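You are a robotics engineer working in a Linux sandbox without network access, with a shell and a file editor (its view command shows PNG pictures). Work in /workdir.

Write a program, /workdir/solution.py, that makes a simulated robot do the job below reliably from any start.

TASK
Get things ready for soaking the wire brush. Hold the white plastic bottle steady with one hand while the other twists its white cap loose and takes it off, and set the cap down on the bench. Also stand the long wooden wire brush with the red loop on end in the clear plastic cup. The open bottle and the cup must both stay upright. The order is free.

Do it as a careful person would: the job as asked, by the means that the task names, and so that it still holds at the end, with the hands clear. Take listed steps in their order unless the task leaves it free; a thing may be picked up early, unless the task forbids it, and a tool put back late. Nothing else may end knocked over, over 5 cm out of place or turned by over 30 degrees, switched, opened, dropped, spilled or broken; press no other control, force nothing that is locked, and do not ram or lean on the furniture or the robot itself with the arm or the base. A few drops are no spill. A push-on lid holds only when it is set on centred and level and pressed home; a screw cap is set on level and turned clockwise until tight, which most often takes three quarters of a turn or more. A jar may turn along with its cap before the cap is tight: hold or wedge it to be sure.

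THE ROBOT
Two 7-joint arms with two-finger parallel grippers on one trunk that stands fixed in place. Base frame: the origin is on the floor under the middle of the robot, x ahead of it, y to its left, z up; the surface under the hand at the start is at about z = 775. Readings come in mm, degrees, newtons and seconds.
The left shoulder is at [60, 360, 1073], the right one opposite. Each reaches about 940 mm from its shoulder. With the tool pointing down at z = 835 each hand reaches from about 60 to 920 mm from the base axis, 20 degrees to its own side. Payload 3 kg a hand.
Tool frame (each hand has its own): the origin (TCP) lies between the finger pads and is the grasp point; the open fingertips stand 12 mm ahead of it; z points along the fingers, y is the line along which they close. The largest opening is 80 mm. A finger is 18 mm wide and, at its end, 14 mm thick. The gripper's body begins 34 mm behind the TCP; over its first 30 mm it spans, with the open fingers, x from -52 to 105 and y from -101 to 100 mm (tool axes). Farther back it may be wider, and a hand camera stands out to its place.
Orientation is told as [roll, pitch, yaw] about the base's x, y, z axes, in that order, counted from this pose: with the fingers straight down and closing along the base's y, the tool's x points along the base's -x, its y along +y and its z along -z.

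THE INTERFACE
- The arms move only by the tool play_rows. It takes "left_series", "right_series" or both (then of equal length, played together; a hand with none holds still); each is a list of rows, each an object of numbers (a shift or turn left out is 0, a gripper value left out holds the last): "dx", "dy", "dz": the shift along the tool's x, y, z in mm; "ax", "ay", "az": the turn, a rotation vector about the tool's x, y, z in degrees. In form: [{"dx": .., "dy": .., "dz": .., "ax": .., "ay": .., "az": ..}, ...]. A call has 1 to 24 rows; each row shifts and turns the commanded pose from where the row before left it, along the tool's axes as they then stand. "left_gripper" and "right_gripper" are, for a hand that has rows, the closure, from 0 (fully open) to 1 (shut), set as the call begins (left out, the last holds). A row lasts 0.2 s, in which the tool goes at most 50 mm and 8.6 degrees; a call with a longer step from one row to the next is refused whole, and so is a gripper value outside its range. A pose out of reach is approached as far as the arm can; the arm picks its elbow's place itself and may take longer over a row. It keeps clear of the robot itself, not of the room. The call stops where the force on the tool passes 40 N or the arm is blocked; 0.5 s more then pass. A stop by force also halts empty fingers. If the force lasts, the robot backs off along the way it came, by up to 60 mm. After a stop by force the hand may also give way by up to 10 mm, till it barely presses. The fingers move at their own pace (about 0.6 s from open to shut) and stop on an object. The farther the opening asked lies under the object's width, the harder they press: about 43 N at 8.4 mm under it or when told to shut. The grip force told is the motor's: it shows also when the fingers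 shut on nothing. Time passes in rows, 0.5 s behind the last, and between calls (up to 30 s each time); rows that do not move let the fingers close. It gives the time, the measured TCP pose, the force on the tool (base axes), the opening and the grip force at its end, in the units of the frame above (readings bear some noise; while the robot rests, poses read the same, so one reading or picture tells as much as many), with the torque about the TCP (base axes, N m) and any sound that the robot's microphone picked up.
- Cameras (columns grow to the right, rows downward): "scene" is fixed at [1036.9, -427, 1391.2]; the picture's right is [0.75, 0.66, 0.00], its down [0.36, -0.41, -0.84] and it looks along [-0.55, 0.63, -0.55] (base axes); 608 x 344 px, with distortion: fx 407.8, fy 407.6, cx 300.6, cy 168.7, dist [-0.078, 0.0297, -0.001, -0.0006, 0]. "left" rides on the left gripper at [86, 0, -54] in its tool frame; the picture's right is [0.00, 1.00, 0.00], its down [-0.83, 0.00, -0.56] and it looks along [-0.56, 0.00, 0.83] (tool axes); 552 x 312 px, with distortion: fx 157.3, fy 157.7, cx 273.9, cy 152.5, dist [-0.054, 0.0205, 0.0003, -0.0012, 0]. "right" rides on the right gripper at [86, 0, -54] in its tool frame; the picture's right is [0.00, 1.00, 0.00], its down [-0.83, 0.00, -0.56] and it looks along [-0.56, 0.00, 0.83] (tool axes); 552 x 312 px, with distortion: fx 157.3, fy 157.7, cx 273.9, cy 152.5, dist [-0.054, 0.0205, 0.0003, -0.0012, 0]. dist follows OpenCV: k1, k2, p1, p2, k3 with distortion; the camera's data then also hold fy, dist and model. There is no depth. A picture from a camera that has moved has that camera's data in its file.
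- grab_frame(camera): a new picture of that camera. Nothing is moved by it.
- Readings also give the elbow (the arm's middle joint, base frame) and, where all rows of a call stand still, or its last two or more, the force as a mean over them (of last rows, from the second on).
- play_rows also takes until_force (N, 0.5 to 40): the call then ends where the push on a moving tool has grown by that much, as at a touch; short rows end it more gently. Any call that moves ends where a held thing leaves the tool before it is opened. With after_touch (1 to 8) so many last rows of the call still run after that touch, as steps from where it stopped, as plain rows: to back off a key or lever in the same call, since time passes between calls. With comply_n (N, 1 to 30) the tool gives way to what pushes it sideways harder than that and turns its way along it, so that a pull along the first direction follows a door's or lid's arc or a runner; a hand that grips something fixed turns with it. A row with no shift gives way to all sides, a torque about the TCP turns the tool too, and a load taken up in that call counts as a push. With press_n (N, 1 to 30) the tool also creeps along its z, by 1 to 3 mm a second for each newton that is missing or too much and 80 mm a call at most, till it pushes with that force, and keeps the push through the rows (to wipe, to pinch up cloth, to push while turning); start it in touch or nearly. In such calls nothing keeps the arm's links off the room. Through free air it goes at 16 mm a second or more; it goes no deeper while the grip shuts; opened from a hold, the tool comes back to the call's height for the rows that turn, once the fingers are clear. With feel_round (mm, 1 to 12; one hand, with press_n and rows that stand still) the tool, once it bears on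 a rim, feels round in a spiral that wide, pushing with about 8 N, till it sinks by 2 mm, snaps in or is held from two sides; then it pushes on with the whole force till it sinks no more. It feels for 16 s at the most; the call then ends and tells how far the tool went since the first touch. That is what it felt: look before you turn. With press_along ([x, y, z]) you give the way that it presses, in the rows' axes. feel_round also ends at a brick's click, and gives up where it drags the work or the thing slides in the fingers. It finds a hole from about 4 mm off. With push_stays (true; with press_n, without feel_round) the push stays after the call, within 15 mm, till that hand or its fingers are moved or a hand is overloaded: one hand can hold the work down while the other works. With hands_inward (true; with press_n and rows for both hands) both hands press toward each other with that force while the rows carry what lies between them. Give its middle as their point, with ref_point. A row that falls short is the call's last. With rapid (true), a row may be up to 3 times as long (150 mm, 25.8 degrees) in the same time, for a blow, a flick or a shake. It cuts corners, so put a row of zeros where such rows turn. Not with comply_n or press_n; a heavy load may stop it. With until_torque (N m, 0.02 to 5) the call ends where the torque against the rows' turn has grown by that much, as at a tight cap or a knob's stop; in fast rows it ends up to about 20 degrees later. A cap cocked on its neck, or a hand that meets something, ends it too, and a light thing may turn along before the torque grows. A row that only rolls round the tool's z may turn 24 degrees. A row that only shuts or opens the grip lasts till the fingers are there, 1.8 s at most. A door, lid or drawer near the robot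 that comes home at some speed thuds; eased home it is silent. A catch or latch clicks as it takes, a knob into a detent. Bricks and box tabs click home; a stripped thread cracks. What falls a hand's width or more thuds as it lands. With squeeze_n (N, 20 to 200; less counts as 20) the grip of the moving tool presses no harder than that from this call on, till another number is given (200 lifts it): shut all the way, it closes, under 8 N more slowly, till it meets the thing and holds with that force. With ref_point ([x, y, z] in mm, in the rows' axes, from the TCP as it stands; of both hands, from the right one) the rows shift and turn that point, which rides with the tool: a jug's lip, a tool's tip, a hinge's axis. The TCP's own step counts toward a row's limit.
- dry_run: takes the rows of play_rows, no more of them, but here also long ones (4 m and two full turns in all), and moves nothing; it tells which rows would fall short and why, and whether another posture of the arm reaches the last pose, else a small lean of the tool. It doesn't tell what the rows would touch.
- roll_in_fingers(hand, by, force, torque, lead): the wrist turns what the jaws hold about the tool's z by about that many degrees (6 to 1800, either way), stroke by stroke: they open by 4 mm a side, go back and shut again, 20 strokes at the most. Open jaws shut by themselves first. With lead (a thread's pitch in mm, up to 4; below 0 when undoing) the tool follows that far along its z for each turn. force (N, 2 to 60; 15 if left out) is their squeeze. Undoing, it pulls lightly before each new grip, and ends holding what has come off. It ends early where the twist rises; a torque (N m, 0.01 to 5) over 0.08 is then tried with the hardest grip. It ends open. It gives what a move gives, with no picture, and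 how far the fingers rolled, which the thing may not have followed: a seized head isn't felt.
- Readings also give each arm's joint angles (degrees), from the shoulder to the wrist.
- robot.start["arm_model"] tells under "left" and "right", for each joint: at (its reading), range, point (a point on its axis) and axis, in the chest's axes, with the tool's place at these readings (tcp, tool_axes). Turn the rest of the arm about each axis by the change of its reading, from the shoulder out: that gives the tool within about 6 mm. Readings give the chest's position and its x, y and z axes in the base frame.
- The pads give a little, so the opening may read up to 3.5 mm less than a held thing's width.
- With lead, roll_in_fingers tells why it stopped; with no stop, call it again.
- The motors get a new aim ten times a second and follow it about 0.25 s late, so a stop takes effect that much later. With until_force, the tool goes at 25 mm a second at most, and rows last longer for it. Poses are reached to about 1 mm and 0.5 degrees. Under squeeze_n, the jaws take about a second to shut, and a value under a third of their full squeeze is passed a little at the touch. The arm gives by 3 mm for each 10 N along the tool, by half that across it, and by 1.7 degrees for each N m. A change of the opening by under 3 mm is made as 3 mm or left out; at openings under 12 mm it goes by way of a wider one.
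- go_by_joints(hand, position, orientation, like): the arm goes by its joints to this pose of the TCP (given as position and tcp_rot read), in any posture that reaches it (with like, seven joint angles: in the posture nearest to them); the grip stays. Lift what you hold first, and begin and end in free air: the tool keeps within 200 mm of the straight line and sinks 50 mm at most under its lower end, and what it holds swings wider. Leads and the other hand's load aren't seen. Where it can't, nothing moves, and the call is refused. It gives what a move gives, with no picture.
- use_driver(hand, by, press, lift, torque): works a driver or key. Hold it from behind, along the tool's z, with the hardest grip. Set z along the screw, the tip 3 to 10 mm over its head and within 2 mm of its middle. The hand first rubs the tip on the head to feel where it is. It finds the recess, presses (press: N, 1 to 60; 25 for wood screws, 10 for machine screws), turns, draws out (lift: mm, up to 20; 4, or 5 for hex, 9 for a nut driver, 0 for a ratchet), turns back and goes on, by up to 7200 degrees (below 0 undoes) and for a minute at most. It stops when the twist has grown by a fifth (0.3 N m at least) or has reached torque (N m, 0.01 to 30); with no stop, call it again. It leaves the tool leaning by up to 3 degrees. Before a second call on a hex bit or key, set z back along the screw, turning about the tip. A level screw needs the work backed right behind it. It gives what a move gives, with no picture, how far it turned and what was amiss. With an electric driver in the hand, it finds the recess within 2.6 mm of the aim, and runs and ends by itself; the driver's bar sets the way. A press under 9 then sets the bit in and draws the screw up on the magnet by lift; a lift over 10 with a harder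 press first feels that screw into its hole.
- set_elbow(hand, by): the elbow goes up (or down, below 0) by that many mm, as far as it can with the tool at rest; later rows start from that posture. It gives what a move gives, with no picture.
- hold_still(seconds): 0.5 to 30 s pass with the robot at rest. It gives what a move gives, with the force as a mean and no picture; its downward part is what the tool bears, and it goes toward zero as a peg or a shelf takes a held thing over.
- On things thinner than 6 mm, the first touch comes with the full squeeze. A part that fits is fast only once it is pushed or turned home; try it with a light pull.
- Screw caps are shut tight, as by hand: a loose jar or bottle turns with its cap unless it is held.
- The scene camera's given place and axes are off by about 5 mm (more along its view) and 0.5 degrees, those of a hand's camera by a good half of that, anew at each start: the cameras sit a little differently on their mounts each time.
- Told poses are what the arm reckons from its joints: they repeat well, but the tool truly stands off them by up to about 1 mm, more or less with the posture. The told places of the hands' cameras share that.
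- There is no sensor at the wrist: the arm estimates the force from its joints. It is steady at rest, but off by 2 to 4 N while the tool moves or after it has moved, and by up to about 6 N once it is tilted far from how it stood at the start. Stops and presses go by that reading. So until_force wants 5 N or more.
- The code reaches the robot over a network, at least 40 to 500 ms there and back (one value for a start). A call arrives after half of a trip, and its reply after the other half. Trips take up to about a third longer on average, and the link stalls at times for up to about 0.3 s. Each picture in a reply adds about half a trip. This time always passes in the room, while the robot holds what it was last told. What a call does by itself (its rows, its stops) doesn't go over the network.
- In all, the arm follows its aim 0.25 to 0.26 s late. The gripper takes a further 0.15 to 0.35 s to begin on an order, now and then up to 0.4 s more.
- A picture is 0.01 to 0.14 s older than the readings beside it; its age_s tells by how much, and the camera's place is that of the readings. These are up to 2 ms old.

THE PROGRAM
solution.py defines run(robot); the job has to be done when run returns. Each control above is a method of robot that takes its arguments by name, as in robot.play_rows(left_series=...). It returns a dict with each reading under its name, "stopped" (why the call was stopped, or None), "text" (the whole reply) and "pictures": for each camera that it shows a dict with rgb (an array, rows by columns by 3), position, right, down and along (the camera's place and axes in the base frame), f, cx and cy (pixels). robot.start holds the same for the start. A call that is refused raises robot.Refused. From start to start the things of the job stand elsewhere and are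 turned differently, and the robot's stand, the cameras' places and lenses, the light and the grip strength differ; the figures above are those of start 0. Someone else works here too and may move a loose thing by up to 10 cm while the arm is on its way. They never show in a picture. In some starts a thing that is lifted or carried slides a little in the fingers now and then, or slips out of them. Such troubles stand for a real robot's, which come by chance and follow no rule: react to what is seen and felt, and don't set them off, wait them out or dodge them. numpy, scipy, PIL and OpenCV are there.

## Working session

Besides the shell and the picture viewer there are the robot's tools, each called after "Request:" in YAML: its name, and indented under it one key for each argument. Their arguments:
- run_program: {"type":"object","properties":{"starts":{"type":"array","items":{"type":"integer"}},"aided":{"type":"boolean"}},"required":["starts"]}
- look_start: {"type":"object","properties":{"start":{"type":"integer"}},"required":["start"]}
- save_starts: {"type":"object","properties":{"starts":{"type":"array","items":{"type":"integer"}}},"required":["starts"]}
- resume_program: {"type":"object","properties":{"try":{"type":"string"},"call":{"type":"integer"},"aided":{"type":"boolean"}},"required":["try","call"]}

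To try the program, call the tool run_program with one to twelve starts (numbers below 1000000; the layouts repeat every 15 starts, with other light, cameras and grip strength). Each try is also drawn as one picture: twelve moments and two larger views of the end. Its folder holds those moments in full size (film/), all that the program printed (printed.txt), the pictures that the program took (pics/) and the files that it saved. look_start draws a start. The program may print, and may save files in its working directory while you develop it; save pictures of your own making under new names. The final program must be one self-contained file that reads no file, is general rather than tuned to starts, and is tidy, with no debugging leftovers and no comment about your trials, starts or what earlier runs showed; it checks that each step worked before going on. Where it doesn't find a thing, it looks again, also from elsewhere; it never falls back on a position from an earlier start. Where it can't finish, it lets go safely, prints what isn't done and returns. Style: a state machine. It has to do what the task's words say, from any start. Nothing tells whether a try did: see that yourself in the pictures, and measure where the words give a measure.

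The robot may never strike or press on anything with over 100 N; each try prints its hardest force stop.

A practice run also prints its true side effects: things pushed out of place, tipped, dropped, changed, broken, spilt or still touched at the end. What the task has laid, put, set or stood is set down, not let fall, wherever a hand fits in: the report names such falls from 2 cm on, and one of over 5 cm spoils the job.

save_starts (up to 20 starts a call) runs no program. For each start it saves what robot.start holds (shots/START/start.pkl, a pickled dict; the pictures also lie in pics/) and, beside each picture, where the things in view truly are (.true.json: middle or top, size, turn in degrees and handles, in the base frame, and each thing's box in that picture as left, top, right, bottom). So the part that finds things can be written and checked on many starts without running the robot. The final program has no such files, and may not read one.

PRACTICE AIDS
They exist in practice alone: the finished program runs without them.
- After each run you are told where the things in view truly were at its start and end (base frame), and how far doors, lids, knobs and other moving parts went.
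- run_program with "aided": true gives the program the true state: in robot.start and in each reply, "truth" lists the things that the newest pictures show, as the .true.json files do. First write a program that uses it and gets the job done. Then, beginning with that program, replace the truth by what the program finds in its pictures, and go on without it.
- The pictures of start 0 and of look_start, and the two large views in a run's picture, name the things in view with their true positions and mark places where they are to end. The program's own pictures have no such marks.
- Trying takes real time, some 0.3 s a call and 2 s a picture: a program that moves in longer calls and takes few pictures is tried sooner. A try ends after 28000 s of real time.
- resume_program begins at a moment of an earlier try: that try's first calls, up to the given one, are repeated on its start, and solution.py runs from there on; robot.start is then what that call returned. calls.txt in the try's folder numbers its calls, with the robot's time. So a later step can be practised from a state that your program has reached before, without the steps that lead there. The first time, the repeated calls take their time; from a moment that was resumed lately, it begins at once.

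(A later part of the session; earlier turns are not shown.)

```bash
cd /workdir && cat src/65_plan.py
```

```text
# ---------------------------------------------------------------- planning

HIGH, HIGH_WITH_BRUSH = 1100.0, 1180.0  # heights from which a hand may swing round freely
HOLD_HEIGHT, HOLD_TILT, HOLD_SHORT = 868.0, 20.0, 8.0
CAP_GRIP_HEIGHT, CAP_BELOW_TCP, CAP_LIFT = 934.0, 14.0, 35.0
STROKE = 70.0
CAP_OPENING, BRUSH_OPENING, PASS_OPENING = 48.0, 42.0, 56.0
BRUSH_LEAN = 14.0
LOOP_GRIP, BARE_STICK = -68.5, (14, 3, -8, 30)  # places along the brush where the fingers close square

Route = namedtuple("Route", "arm opening poses postures merit")


def between(a, b, share):
    swing = Rotation.from_matrix(a.R.T @ b.R).as_rotvec()
    return Pose(a.p + share * (b.p - a.p), a.R @ Rotation.from_rotvec(share * swing).as_matrix())


def stacked(poses):
    return Pose(np.array([pose.p for pose in poses]), np.array([pose.R for pose in poses]))


def sphere_gaps(middles, radii, others):
    """For each row of spheres, the least gap to the other spheres."""
    gaps = np.full(middles.shape[:-1], np.inf)
    for radius in np.unique(others[:, 3]):
        tree = cKDTree(others[others[:, 3] == radius, :3])
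        gaps = np.minimum(gaps, tree.query(middles, distance_upper_bound=radius + 130)[0] - radius)
    return (gaps - radii).min(-1)


def room_round(scene, middles, radii, skip, other, lowest=BENCH + 8):
    """For each row of spheres, the least gap to the things and to the other arm; -1 if they get too low."""
    gaps = (scene.clearance(middles, skip) - radii).min(-1)
    if other is not None:
        gaps = np.minimum(gaps, sphere_gaps(middles, radii, other))
    return np.where((middles[..., 2] - radii).min(-1) > lowest, gaps, -1)


def room_for_hand(scene, tools, gap, skip=(), other=None):
    bulk, tips = (part[:, :3] @ tools.R.transpose(0, 2, 1) + tools.p[:, None]
                  for part in (HAND_BODY, hand_fingers(gap)))
    return np.minimum(room_round(scene, bulk, HAND_BODY[:, 3], skip, other),
                      room_round(scene, tips, 0, {*skip, "brush"}, other, lowest=0))


def find_routes(scene, arms, paths, gap, skip=(), least=5.0, height=HIGH, posture=None, other=None, limit=240):
    """Yield routes along these (merit, poses) paths that are free and in reach, the better ones first.

    A route begins at a gate at the given height, or else from a given posture. The fingers may
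    touch the bench and the brush, and the hand the things named in skip; other holds the spheres
    of the other arm.
    """
    def follow(arm, chosen):
        ways = [poses if posture is not None else [arm.gate(poses[0], height), *poses] for _, poses in chosen]
        seeds = arm.seeds if posture is None else np.atleast_2d(posture)
        q, good, steps = np.tile(seeds, (len(ways), 1)), np.arange(len(ways) * len(seeds)), 40
        room, leeway, postures = np.full(len(q), 30.0), np.full(len(q), 30.0), []
        for leg, share in [(0, 0)] + list(itertools.product(range(len(ways[0]) - 1), (0.25, 0.5, 0.75, 1))):
            tools = stacked([between(way[leg], way[leg + 1], share) for way in ways])
            which = good // len(seeds)
            q[good], reached = arm.solve(Pose(tools.p[which], tools.R[which]), q[good], steps)
            room[good] = np.minimum.reduce([room[good], room_for_hand(scene, tools, gap, skip, other)[which],
                                            room_round(scene, arm.links(q[good]), arm.RADII, skip, other)])
            leeway[good] = np.minimum(leeway[good], arm.leeway(q[good]))
            good, steps = good[reached & (room[good] > least) & (leeway[good] > 5)], 8
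            if not len(good):
                return []
            if share in (0, 1):
                postures.append(q.copy())
        elbow = arm.links(q[good])[:, 0, 2]
        merits = room[good] + 0.6 * leeway[good] + np.minimum(elbow - 1250, 0) / 15
        best = {i // len(seeds): (i, merit) for merit, i in sorted(zip(merits, good))}
        return [Route(arm, gap, ways[k], [at[i] for at in postures], merit + chosen[k][0])
                for k, (i, merit) in best.items()]

    if not paths:
        return
    room = room_for_hand(scene, stacked([poses[-1] for _, poses in paths]), gap, skip, other)
    order = np.argsort([-merit - min(gap, 30) for (merit, _), gap in zip(paths, room)])
    queues = [[paths[i] for i in order if room[i] > least and all(arm.slack(pose) > 8 for pose in paths[i][1])][:limit]
              for arm in arms]
    for first in range(0, limit, 24):
        routes = [route for arm, queue in zip(arms, queues) if queue[first:]
                  for route in follow(arm, queue[first:first + 24])]
        yield from sorted(routes, key=lambda route: -route.merit)[:6]


def pointing_down(yaw):
    return turn("z", yaw) @ DOWN


def yaw_of(pose):
    """The heading of a tool whose fingers close level."""
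    return np.degrees(np.arctan2(-pose.R[0, 1], pose.R[1, 1]))


def watch_routes(scene, arm, start, posture, target, shapes):
    """Routes to poses from which the camera sees a target while the other arm takes these shapes in turn."""
    paths = []
    for spot, height, yaw in itertools.product(square_grid(target, 320, 80), (1090, 1200), range(-90, 91, 45)):
        pose = Pose(at_height(spot, height), pointing_down(yaw))
        camera = place(pose, HAND_CAMERA)
        back, aside, below = (target - camera) @ pose.R * [-1, 1, 1]
        if 0.1 * below < back < 0.85 * below and abs(aside) < below and arm.slack(pose) > 20:
            paths.append((-0.15 * np.linalg.norm(target - camera) - 0.1 * abs(yaw), [start, pose], camera))
    sight = np.linspace([camera for _, _, camera in paths], target, 14, axis=1)[:, :-2]
    first, later = (np.minimum(sphere_gaps(sight, 0, np.vstack(part)), 70) for part in (shapes[:2], shapes[1:]))
    first = np.minimum(first, 60 + scene.clearance(sight).min(1))
    paths = [(merit + (a + b) / 2, poses) for (merit, poses, _), a, b in zip(paths, first, later) if a > 10]
    return find_routes(scene, [arm], paths, 80, least=25, posture=posture, other=np.vstack(shapes))


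# ---------------------------------------------------------------- planning for the bottle

def hold_path(bottle, yaw):
    """Poses that bring the fingers round the bottle's body from the side, the camera underneath."""
    ahead = heading(yaw)
    hold = Pose(at_height(bottle, HOLD_HEIGHT) - HOLD_SHORT * ahead, turn("z", yaw) @ turn("y", HOLD_TILT - 90) @ DOWN)
    return [shifted(hold, 55 * UP - 80 * ahead), shifted(hold, -30 * ahead), hold]


def twist_path(bottle, yaw):
    """Poses over the cap and at the beginning and end of a stroke round it."""
    cap = at_height(bottle, CAP_GRIP_HEIGHT)
    begin, end = (Pose(cap, pointing_down(yaw + way * STROKE / 2)) for way in (-1, 1))
    return [raised(begin, 45), begin, end]


def cap_routes(scene, arm, start, posture, other=None, home=None):
    """Routes that carry the cap from a pose in the air to a bare spot, off the bottle's way home."""
    scene = scene.changed(cap=None)
    spots = square_grid(BENCH_MIDDLE, BENCH_SPAN, 20)
    bare = np.minimum(scene.room.bare_round(spots), scene.clearance(spots + 10 * UP))
    for foot in np.linspace(scene.bottle, scene.bottle if home is None else home, 8):
        bare = np.minimum(bare, np.linalg.norm(spots - foot, axis=1) - 40)
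    paths = []
    for (spot, room), swing in itertools.product(zip(spots[bare > 38], bare[bare > 38]), range(-150, 151, 30)):
        down = Pose(spot + CAP_BELOW_TCP * UP, turn("z", swing) @ start.R)
        merit = 0.4 * min(room, 80) - 0.08 * distance(spot, start.p) - 0.03 * abs(swing)
        paths.append((merit, [start, Pose(at_height(spot, start.p[2]), down.R), down]))
    return find_routes(scene, [arm], paths, CAP_OPENING, least=12, posture=posture, other=other, limit=480)


def cap_taking_routes(scene, arms):
    """Routes that take the cap up from the bench."""
    takes = [Pose(scene.cap + (CAP_BELOW_TCP + 1) * UP, pointing_down(yaw)) for yaw in range(-180, 180, 15)]
    return find_routes(scene, arms, [(0, [raised(take, 100), take]) for take in takes], PASS_OPENING, {"cap"}, 8)


def opening_plans(scene, arms, home, least=10):
    """Yield routes for holding the bottle and for twisting its cap, after which the cap can be set down."""
    paths = [(0, hold_path(scene.bottle, yaw)) for yaw in range(-110, 111, 5)]
    for hold in itertools.islice(find_routes(scene, arms, paths, 80, {"bottle"}, least), 8):
        arm = next(arm for arm in arms if arm is not hold.arm)
        holder = hold.arm.spheres(hold.postures[-1], 76)
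        twists = [(0, twist_path(scene.bottle, yaw_of(hold.poses[-1]) + flip)) for flip in (0, 180)]
        for twist in find_routes(scene, [arm], twists, CAP_OPENING, {"bottle"}, least=0, other=holder):
            if any(cap_routes(scene, arm, raised(twist.poses[-1], CAP_LIFT), twist.postures[-1], holder, home)):
                yield hold, twist


def bottle_routes(scene, arms, to):
    """Routes that take the bottle by its top and carry it just over the bench."""
    line = np.linspace(scene.bottle, to, 12) + 12 * UP
    gaps = scene.clearance(line, {"bottle"})
    if scene.room.bare_round(line[-1:])[0] < 44 or gaps[-1] < 44 or gaps.min() < min(gaps[0] - 1, 44):
        return iter(())
    paths = []
    for yaw in range(-180, 180, 20):
        take, put = (Pose(at_height(foot, CAP_GRIP_HEIGHT - 1), pointing_down(yaw)) for foot in (scene.bottle, to))
        paths.append((-0.03 * abs(yaw), [raised(take, 70), take, put, raised(put, 70)]))
    return find_routes(scene, arms, paths, CAP_OPENING, {"bottle"}, least=8)


def room_making_routes(scene, arms, home):
    """Yield routes that carry the bottle to where there is room to open it, the nearest places first."""
    for radius, count, least in ((33, 12, 18), (33, 24, 14), (65, 14, 18), (100, 18, 18), (145, 24, 16), (200, 24, 14)):
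        found = []
        for foot in home + ring(radius, 0, count):
            for route in itertools.islice(bottle_routes(scene, arms, foot), 1):
                for hold, _ in itertools.islice(opening_plans(scene.changed(bottle=foot), arms, home, least), 1):
                    found.append(route._replace(merit=hold.merit))
        yield from sorted(found, key=lambda route: -route.merit)


def homing_routes(scene, arms, home):
    """Yield routes that carry the bottle back to where it stood, or else near it."""
    for foot in (home, *(home + ring(15, 0, 8)), *(home + ring(30, 0, 12))):
        yield from bottle_routes(scene, arms, foot)


# ---------------------------------------------------------------- planning for the brush

def stick_point(along):
    """The middle of what the fingers close on at a place along the brush."""
    return np.array([along, np.interp(along, (-64, -30), (-4.5, 3)), 8.0])


def by_loop_end(grip):
    """Whether the fingers are at the loop end of the brush; grip is the brush's pose in the tool frame."""
    return inverse(grip).p[0] < -45


def grasp_on(brush, along, tilt, skew=0, flip=0):
    """The tool pose that takes the brush across its stick.

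    The fingers lean toward the bristles by tilt; without flip the camera is on that side.
    """
    return compose(brush, Pose(stick_point(along), turn("z", skew) @ turn("y", -tilt) @ pointing_down(180 + flip)))


def fingers_reach(R, opening, way):
    """How far the fingertips stand out from the TCP in a direction."""
    x, y, z = way @ R
    return 9 * abs(x) + (opening / 2 + 14) * abs(y) + max(12 * z, -8 * z)


def over_bench(pose, opening, gap):
    """The pose raised or lowered until the fingertips keep this gap from the bench."""
    return Pose(at_height(pose.p, BENCH + gap + fingers_reach(pose.R, opening, -UP)), pose.R)


def turned_about(pose, pivot, degrees):
    return Pose(pivot + turn("z", degrees) @ (pose.p - pivot), turn("z", degrees) @ pose.R)


def room_round_brush(scene, brush):
    return scene.clearance(place(brush, BRUSH_SHAPE), {"brush"}).min()


def stand_path(cup, grip, yaw, lean_to):
    """Poses that lower the brush, held as grip tells, into the cup, leaning, and then draw the hand back."""
    along = grip.R[:, 0]
    across = np.cross([0, 1, 0], along) / np.linalg.norm(np.cross([0, 1, 0], along))
    upright = np.c_[-UP, heading(yaw), heading(yaw - 90)] @ np.c_[along, across, np.cross(along, across)].T
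    R = turn(heading(yaw + lean_to + 90), BRUSH_LEAN) @ upright
    tip = at_height(cup, BENCH + 5) - 7 * heading(yaw + lean_to)
    inside = Pose(tip - R @ place(grip, BRUSH_TIP), R)
    over = raised(inside, 130)
    return [shifted(over, 45 * UP - 100 * R[:, 2] * [1, 1, 0]), over, inside, shifted(inside, -60 * R[:, 2])]


def stand_routes(scene, arm, grip):
    paths = [(-0.15 * min(abs(lean_to), 180 - abs(lean_to)), stand_path(scene.cup, grip, yaw, lean_to))
             for yaw in range(-180, 180, 12) for lean_to in range(-135, 181, 45) if by_loop_end(grip)]
    return find_routes(scene.changed(brush=None), [arm], paths, BRUSH_OPENING, (), 12, HIGH_WITH_BRUSH)


def lay_routes(scene, arm, grip):
    """Routes that lay the carried brush on a bare part of the bench, as flat as the hand allows."""
    spots = square_grid(BENCH_MIDDLE, 300, 30)
    paths = []
    for spot, yaw in itertools.product(spots[scene.room.bare_round(spots) > 30], range(-180, 180, 30)):
        flat = Pose(spot, turn("z", yaw))
        room = min(room_round_brush(scene, flat), scene.room.bare_round(place(flat, BRUSH_SHAPE)).min())
        for slope in (0, 8, 16) * int(room > 20):
            R = flat.R @ turn("y", slope)
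            down = compose(Pose(place(flat, BRUSH_TIP) - R @ BRUSH_TIP, R), inverse(grip))
            paths.append((0.3 * min(room, 70) - 2 * slope, [raised(down, 100), down]))
    return find_routes(scene, [arm], paths, BRUSH_OPENING, (), 10, HIGH_WITH_BRUSH, limit=480)


def pass_plans(scene, giver, taker, grip):
    """Yield routes on which one hand offers the brush in the air and the other takes it by the loop end."""
    side, offers = SIDE[giver.side], []
    for x, swing, slope in itertools.product((480, 580), (60, 90, 120), (0, 20, 40)):
        offer = compose(Pose(np.array([x, 0, 1090.0]), turn("z", side * swing) @ turn("y", slope)), inverse(grip))
        back = shifted(offer, -70 * offer.R[:, 2])
        offers.append((0, [shifted(back, [0, side * 120, 0]), back, offer]))
    air = scene.changed(brush=None)
    for offer in find_routes(air, [giver], offers, BRUSH_OPENING, (), 25, HIGH_WITH_BRUSH):
        brush = compose(offer.poses[-1], grip)
        other = np.vstack([giver.spheres(q, BRUSH_OPENING) for q in offer.postures[-3:]])
        grasps = [grasp_on(brush, LOOP_GRIP - 5, tilt) for tilt in (70, 90, 110)]
        paths = [(-3 * i, [shifted(grasp, -back * grasp.R[:, 2]) for back in (170, 80, 0)])
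                 for i, grasp in enumerate(grasps)]
        for take in find_routes(air, [taker], paths, PASS_OPENING, (), 15, HIGH_WITH_BRUSH, other=other):
            if any(stand_routes(scene, taker, compose(inverse(take.poses[-1]), brush))):
                yield offer, take


def take_routes(scene, arms, least):
    """Yield routes that take the lying brush: first by the loop end, else by the bare stick to pass it on."""
    now = room_round_brush(scene, scene.brush)
    for direct, alongs, skews, flips in ((True, (LOOP_GRIP,), (0, -4, 4, -8, 8), (0,)),
                                         (False, BARE_STICK, (0, -6, 6, -12, 12), (0, 180))):
        paths = []
        for along, skew in itertools.product(alongs, skews):
            squared = turned_about(scene.brush, place(scene.brush, stick_point(along)), skew)
            if room_round_brush(scene, squared) < min(now - 2, 8):
                continue
            for tilt, flip in itertools.product(range(-8, 31, 2) if direct else range(-40, 41, 4), flips):
                grasp = over_bench(grasp_on(scene.brush, along, tilt, skew, flip), BRUSH_OPENING, 1.2)
                merit = -0.8 * abs(skew) - 0.1 * abs(along - alongs[0]) - 0.2 * abs(tilt - 20 * direct)
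                paths.append((merit, [raised(grasp, 100), grasp]))
        routes = find_routes(scene, arms, paths, BRUSH_OPENING, (), least, HIGH_WITH_BRUSH)
        for route in itertools.islice(routes, 6):
            grip = compose(inverse(route.poses[-1]), scene.brush)
            taker = next(arm for arm in arms if arm is not route.arm)
            if any(stand_routes(scene, route.arm, grip) if direct else pass_plans(scene, route.arm, taker, grip)):
                yield route


def slides_freely(scene, end):
    """Whether the lying brush gets to this pose without meeting anything, and lies on bare bench there."""
    room = [room_round_brush(scene, between(scene.brush, end, share)) for share in np.linspace(0, 1, 5)]
    return min(room) > min(room[0] - 2, 8) and scene.room.bare_round(place(end, [[-40, 0, 0], [40, 0, 0]])).min() > 5


def pushes(brush):
    """Yield ways to push the brush sideways: merit, opening, place touched, direction, hand yaws, outcome.

    Spread fingers round its middle steer it. Shut fingers at one end swing it about the other.
    """
    places = ((25, 10, 48), (2, -4, 48), (-84, 7, 0), (-84, -19, 0), (-60, 7, 0), (-60, -18, 0), (78, 4, 0),
              (78, -22, 0))
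    for way, (along, edge, opening) in itertools.product((30, 50, 70, 95), places):
        spot, push = place(brush, [along, edge, 0]), -np.sign(edge) * brush.R[:, 1]
        swings = (0, -0.25, 0.25, -0.5, 0.5) if opening else (-np.degrees(np.sign(edge * along) / (abs(along) + 68)),)
        for swing in way * np.array(swings):
            pushed = shifted(turned_about(brush, spot, swing), way * push)
            yaws = (90, -90) if opening else range(0, 360, 30)
            yield -0.1 * way - 0.2 * abs(swing), opening, spot, push, yaws, pushed


def push_routes(scene, arms, least):
    """Yield routes on which the fingertips push the brush to where it can be taken."""
    brush, found = scene.brush, []
    for merit, opening, spot, push, yaws, pushed in pushes(brush):
        if not slides_freely(scene, pushed):
            continue
        paths, motion = [], compose(pushed, inverse(brush))
        for yaw, tilt, roll in itertools.product(yaws, range(-30, 31, 10), (0,) if opening else (0, -14, 14)):
            R = brush.R @ turn("z", yaw) @ turn("y", -tilt) @ turn("x", roll) @ DOWN
            touch = over_bench(Pose(spot - fingers_reach(R, opening, push) * push, R), opening, 3.0)
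            begin = shifted(touch, -7 * push)
            paths.append((-0.2 * (abs(tilt) + abs(roll)), [raised(begin, 100), begin, compose(motion, touch)]))
        for route in itertools.islice(find_routes(scene, arms, paths, opening, (), 0.7 * least), 1):
            for take in itertools.islice(take_routes(scene.changed(brush=pushed), arms, least + 3), 1):
                found.append(route._replace(merit=merit + route.merit + take.merit))
    yield from sorted(found, key=lambda route: -route.merit)
```

```bash
cd /workdir && cat src/70_hand.py
```

```text
# ---------------------------------------------------------------- moving a hand

WIDTHS = {"bottle": (66, 78), "bottle's top": (22, 38), "cap": (26, 38),
          "brush": (7, 36), "brush with its loop": (24.8, 30)}


class Setback(Exception):
    """A step did not come out as meant."""


class Link:
    """The robot's controls and its newest readings."""

    def __init__(self, robot):
        self.robot, self.reading = robot, robot.start

    def call(self, control, **arguments):
        try:
            reply = getattr(self.robot, control)(**arguments)
        except self.robot.Refused as refusal:
            raise Setback(f"{control} was refused: {refusal}") from None
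        if "left_position" in reply:
            self.reading = reply
        return reply


def rows_between(start, goal, step, spin):
    """Equal rows from one tool pose to another, of at most step mm and spin degrees."""
    swing = Rotation.from_matrix(start.R.T @ goal.R).as_rotvec(degrees=True)
    count = int(np.ceil(max(np.linalg.norm(goal.p - start.p) / step, np.linalg.norm(swing) / spin, 1)))
    shifts = [between(start, goal, i / count).R.T @ (goal.p - start.p) for i in range(count)]
    return [dict(zip(("dx", "dy", "dz", "ax", "ay", "az"), (np.r_[shift, swing] / count).tolist()))
            for shift in shifts]


class Hand:
    """One arm with its gripper and camera. It remembers the way by which it came in from above.

    load names the thing that it carries, and grip is the pose of a carried brush in the tool frame.
    """

    REST_POSTURE = (0, 0, 0, 125, 0, 60, 0)
    GUARD = 12.0

    def __init__(self, link, side):
        self.link, self.side = link, side
        self.arm = Arm(link.robot.start, side)
        self.rest = Pose(np.array([400.0, SIDE[side] * 480.0, HIGH_WITH_BRUSH]), DOWN)
        self.mount_error = np.zeros(3)
        self.opening = self.gap
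        self.way_out = []
        self.load = self.grip = None

    def read(self, name):
        return np.array(self.link.reading[f"{self.side}_{name}"], float)

    @property
    def pose(self):
        return Pose(self.read("position"), Rotation.from_euler("xyz", self.read("tcp_rot"), True).as_matrix() @ DOWN)

    @property
    def gap(self):
        return float(self.read("finger_gap"))

    @property
    def posture(self):
        return self.read("joint angles")

    @property
    def spheres(self):
        return self.arm.spheres(self.posture, self.gap)

    @property
    def parked(self):
        return self.is_at(self.rest, 8)

    def lowest_at(self, pose):
        """The height of the lowest point of the hand, or of a brush in it, at a pose."""
        points = [HAND_BODY[:, :3], hand_fingers(self.gap)[:, :3]]
        if self.load == "brush":
            points.append(place(self.grip, BRUSH_SHAPE))
        return place(pose, np.vstack(points))[:, 2].min()

    def look(self):
        picture = self.link.call("grab_frame", camera=self.side)["pictures"][self.side]
        return View(picture, self.pose, self.gap, self.mount_error)

    def calibrate(self):
        error, contrast = find_mount_error([self.look()])
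        if contrast > 0.1:
            self.mount_error = error

    def play(self, rows, **options):
        """Play rows, and tell why they were stopped, if they were."""
        for first in range(0, len(rows), 24):
            series = {f"{self.side}_series": rows[first:first + 24]}
            stopped = self.link.call("play_rows", **series, **options)["stopped"]
            if stopped:
                return stopped
        return None

    def is_at(self, goal, within=4.0):
        return np.linalg.norm(self.pose.p - goal.p) < within and angle_between(self.pose.R, goal.R) < within / 2

    def move(self, goal, step=25.0, gently=False):
        """Go straight to a pose; gently, the hand is slow and stops at a touch."""
        options = {"until_force": self.GUARD} if gently else {}
        for _ in range(2):
            stopped = self.play(rows_between(self.pose, goal, step, step / 3.5) + [{}], **options)
            if stopped:
                raise Setback(f"the {self.side} hand was {stopped}")
            if self.is_at(goal, 1.5):
                return
        if not self.is_at(goal):
            raise Setback(f"the {self.side} hand fell short")

    def advance(self, goal, **options):
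        """Move on into the room, to come back the same way."""
        self.way_out.append(self.pose)
        self.move(goal, **options)

    def feel_to(self, goal, force=6.0):
        """Creep to a pose or to a touch before it, and tell by how much the hand stopped short."""
        self.play(rows_between(self.pose, goal, 1.5, 2.0), until_force=force)
        return float(np.linalg.norm(self.pose.p - goal.p))

    def lower_to(self, goal):
        """Lower the hand until it bears on something, and take the push off again."""
        self.feel_to(goal)
        self.move(raised(self.pose, 0.8))

    def swing_to(self, goal, posture):
        angles = Rotation.from_matrix(goal.R @ DOWN).as_euler("xyz", degrees=True)
        reply = self.link.call("go_by_joints", hand=self.side, position=goal.p.tolist(),
                               orientation=angles.tolist(), like=np.array(posture, float).tolist())
        if reply["stopped"] or not self.is_at(goal, 8):
            raise Setback(f"the {self.side} hand did not come round ({reply['stopped']})")

    def enter(self, route):
        """Swing to the gate of a route, if need be by way of the rest pose, and make sure that it is all in reach."""
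        if self.load is None:
            self.open(route.opening)
        try:
            self.swing_to(route.poses[0], route.postures[0])
        except Setback:
            self.park()
            self.swing_to(route.poses[0], route.postures[0])
        poses = [self.pose, *route.poses[1:]]
        rows = [row for a, b in zip(poses, poses[1:]) for row in rows_between(a, b, 1000, 90)]
        verdict = self.link.call("dry_run", **{f"{self.side}_series": rows})["text"]
        if "every row is in reach" not in verdict:
            raise Setback(f"the {self.side} hand would not reach: {verdict}")

    def leave(self, keep=0):
        """Go back along the way in, until only so many of its poses are left."""
        while len(self.way_out) > keep:
            self.move(self.way_out.pop(), step=10.0 if self.pose.p[2] < 1000 else 25.0)

    def park(self):
        self.leave()
        if not self.parked:
            self.swing_to(self.rest, self.REST_POSTURE)

    def open(self, gap):
        """Open the fingers, or shut them on nothing; whatever they carried is let go."""
        self.opening, self.load = gap, None
        if abs(self.gap - gap) > 2:
            self.play([{}], **{f"{self.side}_gripper": 1 - gap / 80})

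    def let_go(self, gap):
        """Open in stages, so that a thing that was set down settles instead of following a finger."""
        for stage in (self.gap + 4, self.gap + 10, gap):
            self.open(stage)

    def shut_on(self, name):
        self.play([{}], squeeze_n=60, **{f"{self.side}_gripper": 1.0})
        self.play([{}])
        self.expect_grip(name)

    def grips(self, name):
        narrowest, widest = WIDTHS[name]
        return narrowest < self.gap < widest

    def expect_grip(self, name):
        if not self.grips(name):
            raise Setback(f"the {self.side} fingers are {self.gap:.0f} mm apart, so they don't hold the {name}")
```

```bash
cd /workdir && cat src/80_job.py
```

```text
# ---------------------------------------------------------------- the job

class State(Enum):
    PREPARE = auto()
    SURVEY = auto()
    CHOOSE = auto()
    MOVE_BOTTLE = auto()
    HOLD_BOTTLE = auto()
    UNSCREW = auto()
    SET_CAP_DOWN = auto()
    TAKE_CAP = auto()
    PUSH_BRUSH = auto()
    TAKE_BRUSH = auto()
    PASS_BRUSH = auto()
    STAND_BRUSH = auto()
    LAY_BRUSH_DOWN = auto()
    CLEAR_HANDS = auto()
    FINISH = auto()


class Job:
    """The state machine. Each state is the method of its name and returns the next state.

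    Every piece of work ends by clearing the hands and surveying the bench, whether it went well
    or not, and the next piece is chosen from what the survey shows.
    """

    # rounds of (distance to the side, height, distances ahead) from which each hand looks over the bench
    LOOKOUTS = ((110, 1090, (380, 560, 740)), (10, 1130, (300, 470, 650)), (260, 1110, (340, 560, 760)))
    BRUSH_SEEN, BRUSH_SEEN_CLOSE = 0.14, 0.35
    OVER_ALL_THINGS, WATCHED_LEG = 950.0, 30.0
    BOTTLE_LEEWAY = 40.0
    MOST_STROKES, THREAD_LEAD, SHORTEST_THREAD = 14, 3.0, 270.0
    MOST_TRIES, MOST_SETBACKS = 7, 30

    def __init__(self, robot):
        link = Link(robot)
        self.hands = {side: Hand(link, side) for side in SIDE}
        self.arms = [hand.arm for hand in self.hands.values()]
        self.scene = self.plan = self.holder = self.bottle_home = None
        self.cap_off = self.cap_set_down = self.bottle_moved = self.brush_stood = False
        self.cap_turned = 0.0
        self.visits, self.failures = Counter(), Counter()

    def run(self):
        state, setbacks = State.PREPARE, 0
        while state is not None:
            self.visits[state] += 1
            try:
                state = getattr(self, state.name.lower())()
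            except Setback as setback:
                print(f"{state.name}: {setback}")
                self.failures[state] += 1
                setbacks += 1
                state = State.CLEAR_HANDS if setbacks < self.MOST_SETBACKS else State.FINISH

    # ---- helpers

    def other(self, hand):
        return next(each for each in self.hands.values() if each is not hand)

    def carrier(self, name):
        return next((hand for hand in self.hands.values() if hand.load == name), None)

    def bottle_shape(self):
        return OPEN_BOTTLE if self.cap_off else BOTTLE

    def look(self, hand):
        view = hand.look()
        view.hide(self.other(hand).spheres)
        return view

    def look_round(self):
        return [self.look(hand) for hand in self.hands.values() if hand is not self.holder]

    def expect_in_place(self, views, needed=None):
        """Make sure that the bottle and the cup show nowhere but where they were, and that the needed one does."""
        scene = self.scene
        for thing, foot, beside in ((self.bottle_shape(), scene.bottle, scene.cup), (CUP, scene.cup, scene.bottle)):
            if foot is None:
                continue
            there = find_round(views, thing, scene.room.free_feet(foot, 120, beside))
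            if there is not None and score_near(views, thing, there) > score_near(views, thing, foot) + 0.12:
                raise Setback(f"the {thing.name} is {distance(there, foot):.0f} mm from where it was")
            if thing.name == needed and not shows_round(views, thing, foot):
                raise Setback(f"the {thing.name} isn't seen where it was")

    def creep(self, hand, goal, needed=None):
        """Go to a pose: among the things gently and in short legs, with a look after each. Give the last views."""
        start = hand.pose
        shares = np.linspace(0, 1, 2 + int(np.linalg.norm(goal.p - start.p) / self.WATCHED_LEG))[1:]
        poses = [between(start, goal, share) for share in shares]
        high = list(itertools.takewhile(lambda pose: hand.lowest_at(pose) > self.OVER_ALL_THINGS, poses))
        hand.way_out.append(start)
        for pose in poses[max(len(high) - 1, 0):]:
            hand.move(pose, step=20, gently=hand.lowest_at(pose) <= self.OVER_ALL_THINGS)
            views = self.look_round()
            self.expect_in_place(views, needed)
        return views

    def come_near(self, route, target, needed=None):
        """Bring a hand to the first pose past its route's gate, watched by the other; give it and both views."""
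        hand = self.hands[route.arm.side]
        watcher = self.other(hand)
        hand.enter(route)
        shapes = [route.arm.spheres(posture, route.opening) for posture in route.postures]
        if hand.load == "brush":
            shapes[0] = np.vstack([shapes[0], as_spheres(place(compose(hand.pose, hand.grip), BRUSH_SHAPE))])
        watch = next(watch_routes(self.scene, watcher.arm, watcher.pose, watcher.posture, target, shapes), None)
        watcher.open(80)
        if watch is not None:
            watcher.advance(watch.poses[-1], step=30)
        return hand, self.creep(hand, route.poses[1], needed)

    def come_near_bottle(self, route):
        """Come near the bottle, see it again, and give the hand and the route's further poses put right."""
        hand, views = self.come_near(route, self.scene.bottle + 90 * UP, "bottle")
        shift = (refine_round(views, self.bottle_shape(), self.scene.bottle)[0] - self.scene.bottle) / 2
        shift = shift if np.linalg.norm(shift) < 3 else 0
        self.scene.bottle = self.scene.bottle + shift
        return hand, [shifted(pose, shift) for pose in route.poses[2:]]

    def follow_brush(self, views, poses):
        """See the lying brush again, and give these poses put right by as much as it lies off."""
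        before = self.scene.brush
        brush, score = fit_brush(views, before, KNOT, (3, 3, 0, 0, 0, 2.5))
        righted = [compose(compose(brush, inverse(before)), pose) for pose in poses]
        if score < self.BRUSH_SEEN_CLOSE or distance(righted[0].p, poses[0].p) > 10:
            raise Setback("the brush isn't seen where it was")
        self.scene.brush = brush
        return righted

    def see_brush_in(self, hand, views):
        """Measure how the brush lies in a hand, and tell by what angle that differs from the belief."""
        hand.expect_grip("brush")
        believed = compose(hand.pose, hand.grip)
        brush, score = fit_brush(views, believed, inverse(hand.grip).p, (3, 1.5, 2, 4, 9, 5))
        if score < self.BRUSH_SEEN_CLOSE:
            raise Setback(f"the brush isn't seen in the {hand.side} hand")
        hand.grip = compose(inverse(hand.pose), brush)
        return np.degrees(np.arccos(min(brush.R[:, 0] @ believed.R[:, 0], 1)))

    # ---- looking and choosing

    def prepare(self):
        for hand in self.hands.values():
            hand.open(80)
            hand.park()
            hand.calibrate()
        return State.SURVEY

    def survey(self):
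        before, views = self.scene, []
        for aside, height, aheads in self.LOOKOUTS:
            for side, hand in self.hands.items():
                hand = self.other(hand) if hand.load else hand
                hand.open(80)
                for ahead in aheads:
                    lookout = Pose(np.array([ahead, SIDE[side] * aside, height], float), DOWN)
                    hand.move(hand.arm.gate(lookout, height), step=30)
                    views.append(self.look(hand))
                hand.park()
            self.scene = self.read_bench(views)
            if not self.missing():
                break
        if before is not None and self.scene.differs_from(before):
            self.failures.clear()
        if not self.bottle_moved:
            self.bottle_home = self.scene.bottle
        return State.CHOOSE

    def read_bench(self, views):
        room = Room(views)
        scene = Scene(room, find_round(views, self.bottle_shape(), room.free_feet()))
        scene.cup = find_round(views, CUP, room.free_feet(beside=scene.bottle))
        if self.cap_off and not self.carrier("cap"):
            scene.cap = find_round(views, CAP, room.free_feet(beside=scene.bottle))
        if not self.carrier("brush"):
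            scene.brush_in_cup = self.brush_stood and scene.cup is not None and loop_shows_over(views, scene.cup)
            if not scene.brush_in_cup:
                brush, score = find_brush(views, room)
                scene.brush = brush if score > self.BRUSH_SEEN else None
        room.finish(scene.blocks())
        return scene

    def missing(self):
        scene = self.scene
        found = {"bottle": scene.bottle is not None, "cup": scene.cup is not None,
                 "cap": scene.cap is not None or not self.cap_off or self.carrier("cap"),
                 "brush": scene.brush is not None or scene.brush_in_cup or self.carrier("brush")}
        return [name for name in found if not found[name]]

    def choose(self):
        """Go on with the first thing to do that has a plan; each failure moves on to the next best plan."""
        for state, plans in self.things_to_do():
            if self.visits[state] < self.MOST_TRIES:
                best = list(itertools.islice(plans, self.failures[state] + 1))
                if best:
                    self.plan = best[self.failures[state] % len(best)]
                    return state
        return State.FINISH if all(hand.parked for hand in self.hands.values()) else State.CLEAR_HANDS

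    def things_to_do(self):
        """Yield the states that would bring the job on, each with its plans, the preferred first."""
        scene, arms, home = self.scene, self.arms, self.bottle_home
        if hand := self.carrier("cap"):
            yield State.SET_CAP_DOWN, cap_routes(scene, hand.arm, hand.pose, hand.posture,
                                                 self.other(hand).spheres, home)
            return
        if hand := self.carrier("brush"):
            if scene.cup is not None:
                yield State.STAND_BRUSH, stand_routes(scene, hand.arm, hand.grip)
                yield State.PASS_BRUSH, pass_plans(scene, hand.arm, self.other(hand).arm, hand.grip)
            yield State.LAY_BRUSH_DOWN, lay_routes(scene, hand.arm, hand.grip)
            return
        if scene.bottle is not None and not self.cap_off:
            yield State.HOLD_BOTTLE, opening_plans(scene, arms, home, 10)
            yield State.MOVE_BOTTLE, room_making_routes(scene, arms, home)
            yield State.HOLD_BOTTLE, opening_plans(scene, arms, home, 4)
        if scene.cap is not None and not self.cap_set_down:
            yield State.TAKE_CAP, cap_taking_routes(scene, arms)
        if scene.bottle is not None and distance(scene.bottle, home) > self.BOTTLE_LEEWAY:
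            yield State.MOVE_BOTTLE, homing_routes(scene, arms, home)
        if scene.brush is not None and scene.cup is not None:
            for least in (14, 9, 5):
                yield State.TAKE_BRUSH, take_routes(scene, arms, least)
                yield State.PUSH_BRUSH, push_routes(scene, arms, least)

    # ---- the bottle

    def move_bottle(self):
        hand, (take, put, over) = self.come_near_bottle(self.plan)
        self.creep(hand, take, "bottle")
        hand.shut_on("bottle's top")
        self.bottle_moved = True
        try:
            for pose in (take, put):
                hand.move(raised(pose, 8), step=6)
                hand.expect_grip("bottle's top")
        finally:
            hand.feel_to(Pose(at_height(hand.pose.p, take.p[2] - 3), take.R), 8)
            hand.let_go(CAP_OPENING)
            hand.way_out[-1] = Pose(at_height(hand.pose.p, over.p[2]), over.R)
        return State.CLEAR_HANDS

    def hold_bottle(self):
        hand, poses = self.come_near_bottle(self.plan[0])
        for pose in poses:
            self.creep(hand, pose, "bottle")
        self.holder = hand
        hand.shut_on("bottle")
        self.scene.bottle = at_height(hand.pose.p + (HOLD_SHORT + 2) * heading(yaw_of(hand.pose)), BENCH)
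        return State.UNSCREW

    def unscrew(self):
        """Twist stroke by stroke; once the cap may be free, try after each whether it lifts off."""
        route, hand, held = self.plan[1], self.other(self.holder), self.holder.pose
        hand.way_out.clear()
        hand.enter(route)
        over, begin, _ = twist_path(self.scene.bottle, yaw_of(route.poses[-1]) - STROKE / 2)
        hand.advance(over, step=20)
        hand.advance(begin, gently=True)
        rise = self.THREAD_LEAD * STROKE / 360
        for stroke in range(self.MOST_STROKES):
            hand.shut_on("cap")
            self.holder.expect_grip("bottle")
            stopped = hand.play([{"az": -STROKE / 10, "dz": -rise / 10}] * 10 + [{}])
            if stopped:
                raise Setback(f"the twist was {stopped}")
            self.cap_turned += STROKE
            turned = hand.pose
            if self.cap_turned > self.SHORTEST_THREAD and hand.feel_to(raised(turned, 18), 9) < 3 and hand.grips("cap"):
                self.holder.expect_grip("bottle")
                self.cap_off, hand.load = True, "cap"
                hand.move(raised(turned, CAP_LIFT), step=10)
                return State.CHOOSE
            hand.open(CAP_OPENING)
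            if not self.holder.is_at(held, 2):
                self.holder.move(held, step=2)
            hand.move(raised(begin, min((stroke + 1) * rise, 3)))
        raise Setback("the cap doesn't come off")

    def set_cap_down(self):
        hand = self.carrier("cap")
        _, over, down = self.plan.poses
        hand.advance(over, step=15)
        hand.expect_grip("cap")
        self.creep(hand, raised(down, 10))
        hand.lower_to(raised(down, -10))
        hand.expect_grip("cap")
        if hand.pose.p[2] > down.p[2] + 6:
            raise Setback("the cap met something above the bench")
        hand.let_go(CAP_OPENING)
        self.cap_set_down = True
        hand.move(raised(down, 18), gently=True)
        if not shows_round([self.look(hand)], CAP, at_height(down.p, BENCH)):
            hand.shut_on("cap")
            self.cap_set_down, hand.load = False, "cap"
            raise Setback("the cap clings to the fingers")
        return State.CLEAR_HANDS

    def take_cap(self):
        """Take up a cap that got to the bench without being set down."""
        hand, _ = self.come_near(self.plan, self.scene.cap)
        _, over, take = self.plan.poses
        self.creep(hand, take)
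        hand.shut_on("cap")
        hand.load, self.scene.cap = "cap", None
        hand.move(raised(take, 25), step=6)
        self.plan = self.plan._replace(poses=[over, raised(take, 25), take])
        return State.SET_CAP_DOWN

    # ---- the brush

    def push_brush(self):
        hand, views = self.come_near(self.plan, place(self.scene.brush, KNOT))
        begin, end = self.follow_brush(views, self.plan.poses[2:])
        begin, end = self.follow_brush(self.creep(hand, raised(begin, 25)), (begin, end))
        hand.move(begin, gently=True)
        hand.advance(end, gently=True)
        return State.CLEAR_HANDS

    def take_brush(self):
        hand, views = self.come_near(self.plan, place(self.scene.brush, KNOT))
        grasp, = self.follow_brush(views, self.plan.poses[2:])
        grasp, = self.follow_brush(self.creep(hand, raised(grasp, 25)), [grasp])
        hand.move(raised(grasp, 20), gently=True)
        if hand.feel_to(grasp, 8) > 4:
            raise Setback("the fingers met something above the bench")
        self.follow_brush(self.look_round(), [grasp])
        grip = compose(inverse(hand.pose), self.scene.brush)
        hand.shut_on("brush with its loop" if by_loop_end(grip) else "brush")
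        hand.load, hand.grip, self.scene.brush = "brush", grip, None
        hand.leave(keep=1)
        hand.expect_grip("brush")
        if by_loop_end(grip):
            self.see_brush_in(hand, [hand.look()])
        self.other(hand).leave()
        hand.leave()
        return State.CHOOSE

    def pass_brush(self):
        giver = self.carrier("brush")
        taker = self.other(giver)
        offer, take = self.plan
        grasp = compose(inverse(compose(offer.poses[-1], giver.grip)), take.poses[-1])
        giver.enter(offer)
        taker.enter(take)
        for pose in offer.poses[1:]:
            giver.advance(pose)
        taker.advance(take.poses[1])
        views, goal = [giver.look()], take.poses[-1]
        for back in (90, 50):
            taker.advance(shifted(goal, -back * goal.R[:, 2]), step=15)
            views.append(taker.look())
            self.see_brush_in(giver, views)
            goal = compose(compose(giver.pose, giver.grip), grasp)
            if angle_between(goal.R, take.poses[-1].R) > 20:
                raise Setback("the brush has turned in the fingers")
        taker.move(shifted(goal, -50 * goal.R[:, 2]), step=10)
        taker.advance(goal, gently=True)
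        taker.shut_on("brush")
        taker.load, taker.grip = "brush", inverse(grasp)
        giver.open(BRUSH_OPENING)
        giver.leave(keep=2)
        taker.leave()
        giver.park()
        taker.expect_grip("brush")
        if by_loop_end(taker.grip):
            self.see_brush_in(taker, [taker.look()])
        return State.CHOOSE

    def stand_brush(self):
        planned = self.carrier("brush").grip
        hand, _ = self.come_near(self.plan, self.scene.cup + 60 * UP, "cup")
        over, inside, back = self.plan.poses[2:]
        hand.advance(over, step=12)
        views = self.look_round()
        self.expect_in_place(views, "cup")
        if self.see_brush_in(hand, views) > 6:
            raise Setback("the brush has turned in the fingers")
        shift = inside.R @ (place(planned, BRUSH_TIP) - place(hand.grip, BRUSH_TIP))
        hand.move(shifted(over, shift), step=8)
        self.creep(hand, shifted(inside, shift + 18 * UP), "cup")
        hand.feel_to(shifted(inside, shift - 12 * UP))
        self.expect_in_place(self.look_round(), "cup")
        hand.expect_grip("brush")
        self.brush_stood = True
        hand.let_go(PASS_OPENING)
        hand.way_out.pop()
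        hand.move(shifted(back, shift), step=4)
        return State.CLEAR_HANDS

    def lay_brush_down(self):
        hand, _ = self.come_near(self.plan, self.plan.poses[-1].p)
        down = self.plan.poses[-1]
        self.creep(hand, raised(down, 40))
        hand.lower_to(raised(down, -15))
        hand.let_go(BRUSH_OPENING)
        return State.CLEAR_HANDS

    # ---- ending

    def clear_hands(self):
        """Take both hands out of the work, the one on the bottle last; what is carried stays held."""
        for hand in sorted(self.hands.values(), key=lambda hand: (hand is self.holder, hand.load is not None)):
            if hand.load is None or not hand.grips(hand.load):
                hand.open(hand.opening)
            hand.park()
        self.holder = None
        return State.SURVEY

    def finish(self):
        scene = self.scene
        done = {"the bottle is not seen upright": scene and scene.bottle is not None,
                "the cap is not off": self.cap_off,
                "the cap is not seen on the bench": scene and scene.cap is not None,
                "the brush is not in the cup": scene and scene.brush_in_cup}
        left = [text for text in done if not done[text]]
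        print("Not done: " + "; ".join(left) if left else "Done.")


def run(robot):
    Job(robot).run()
```

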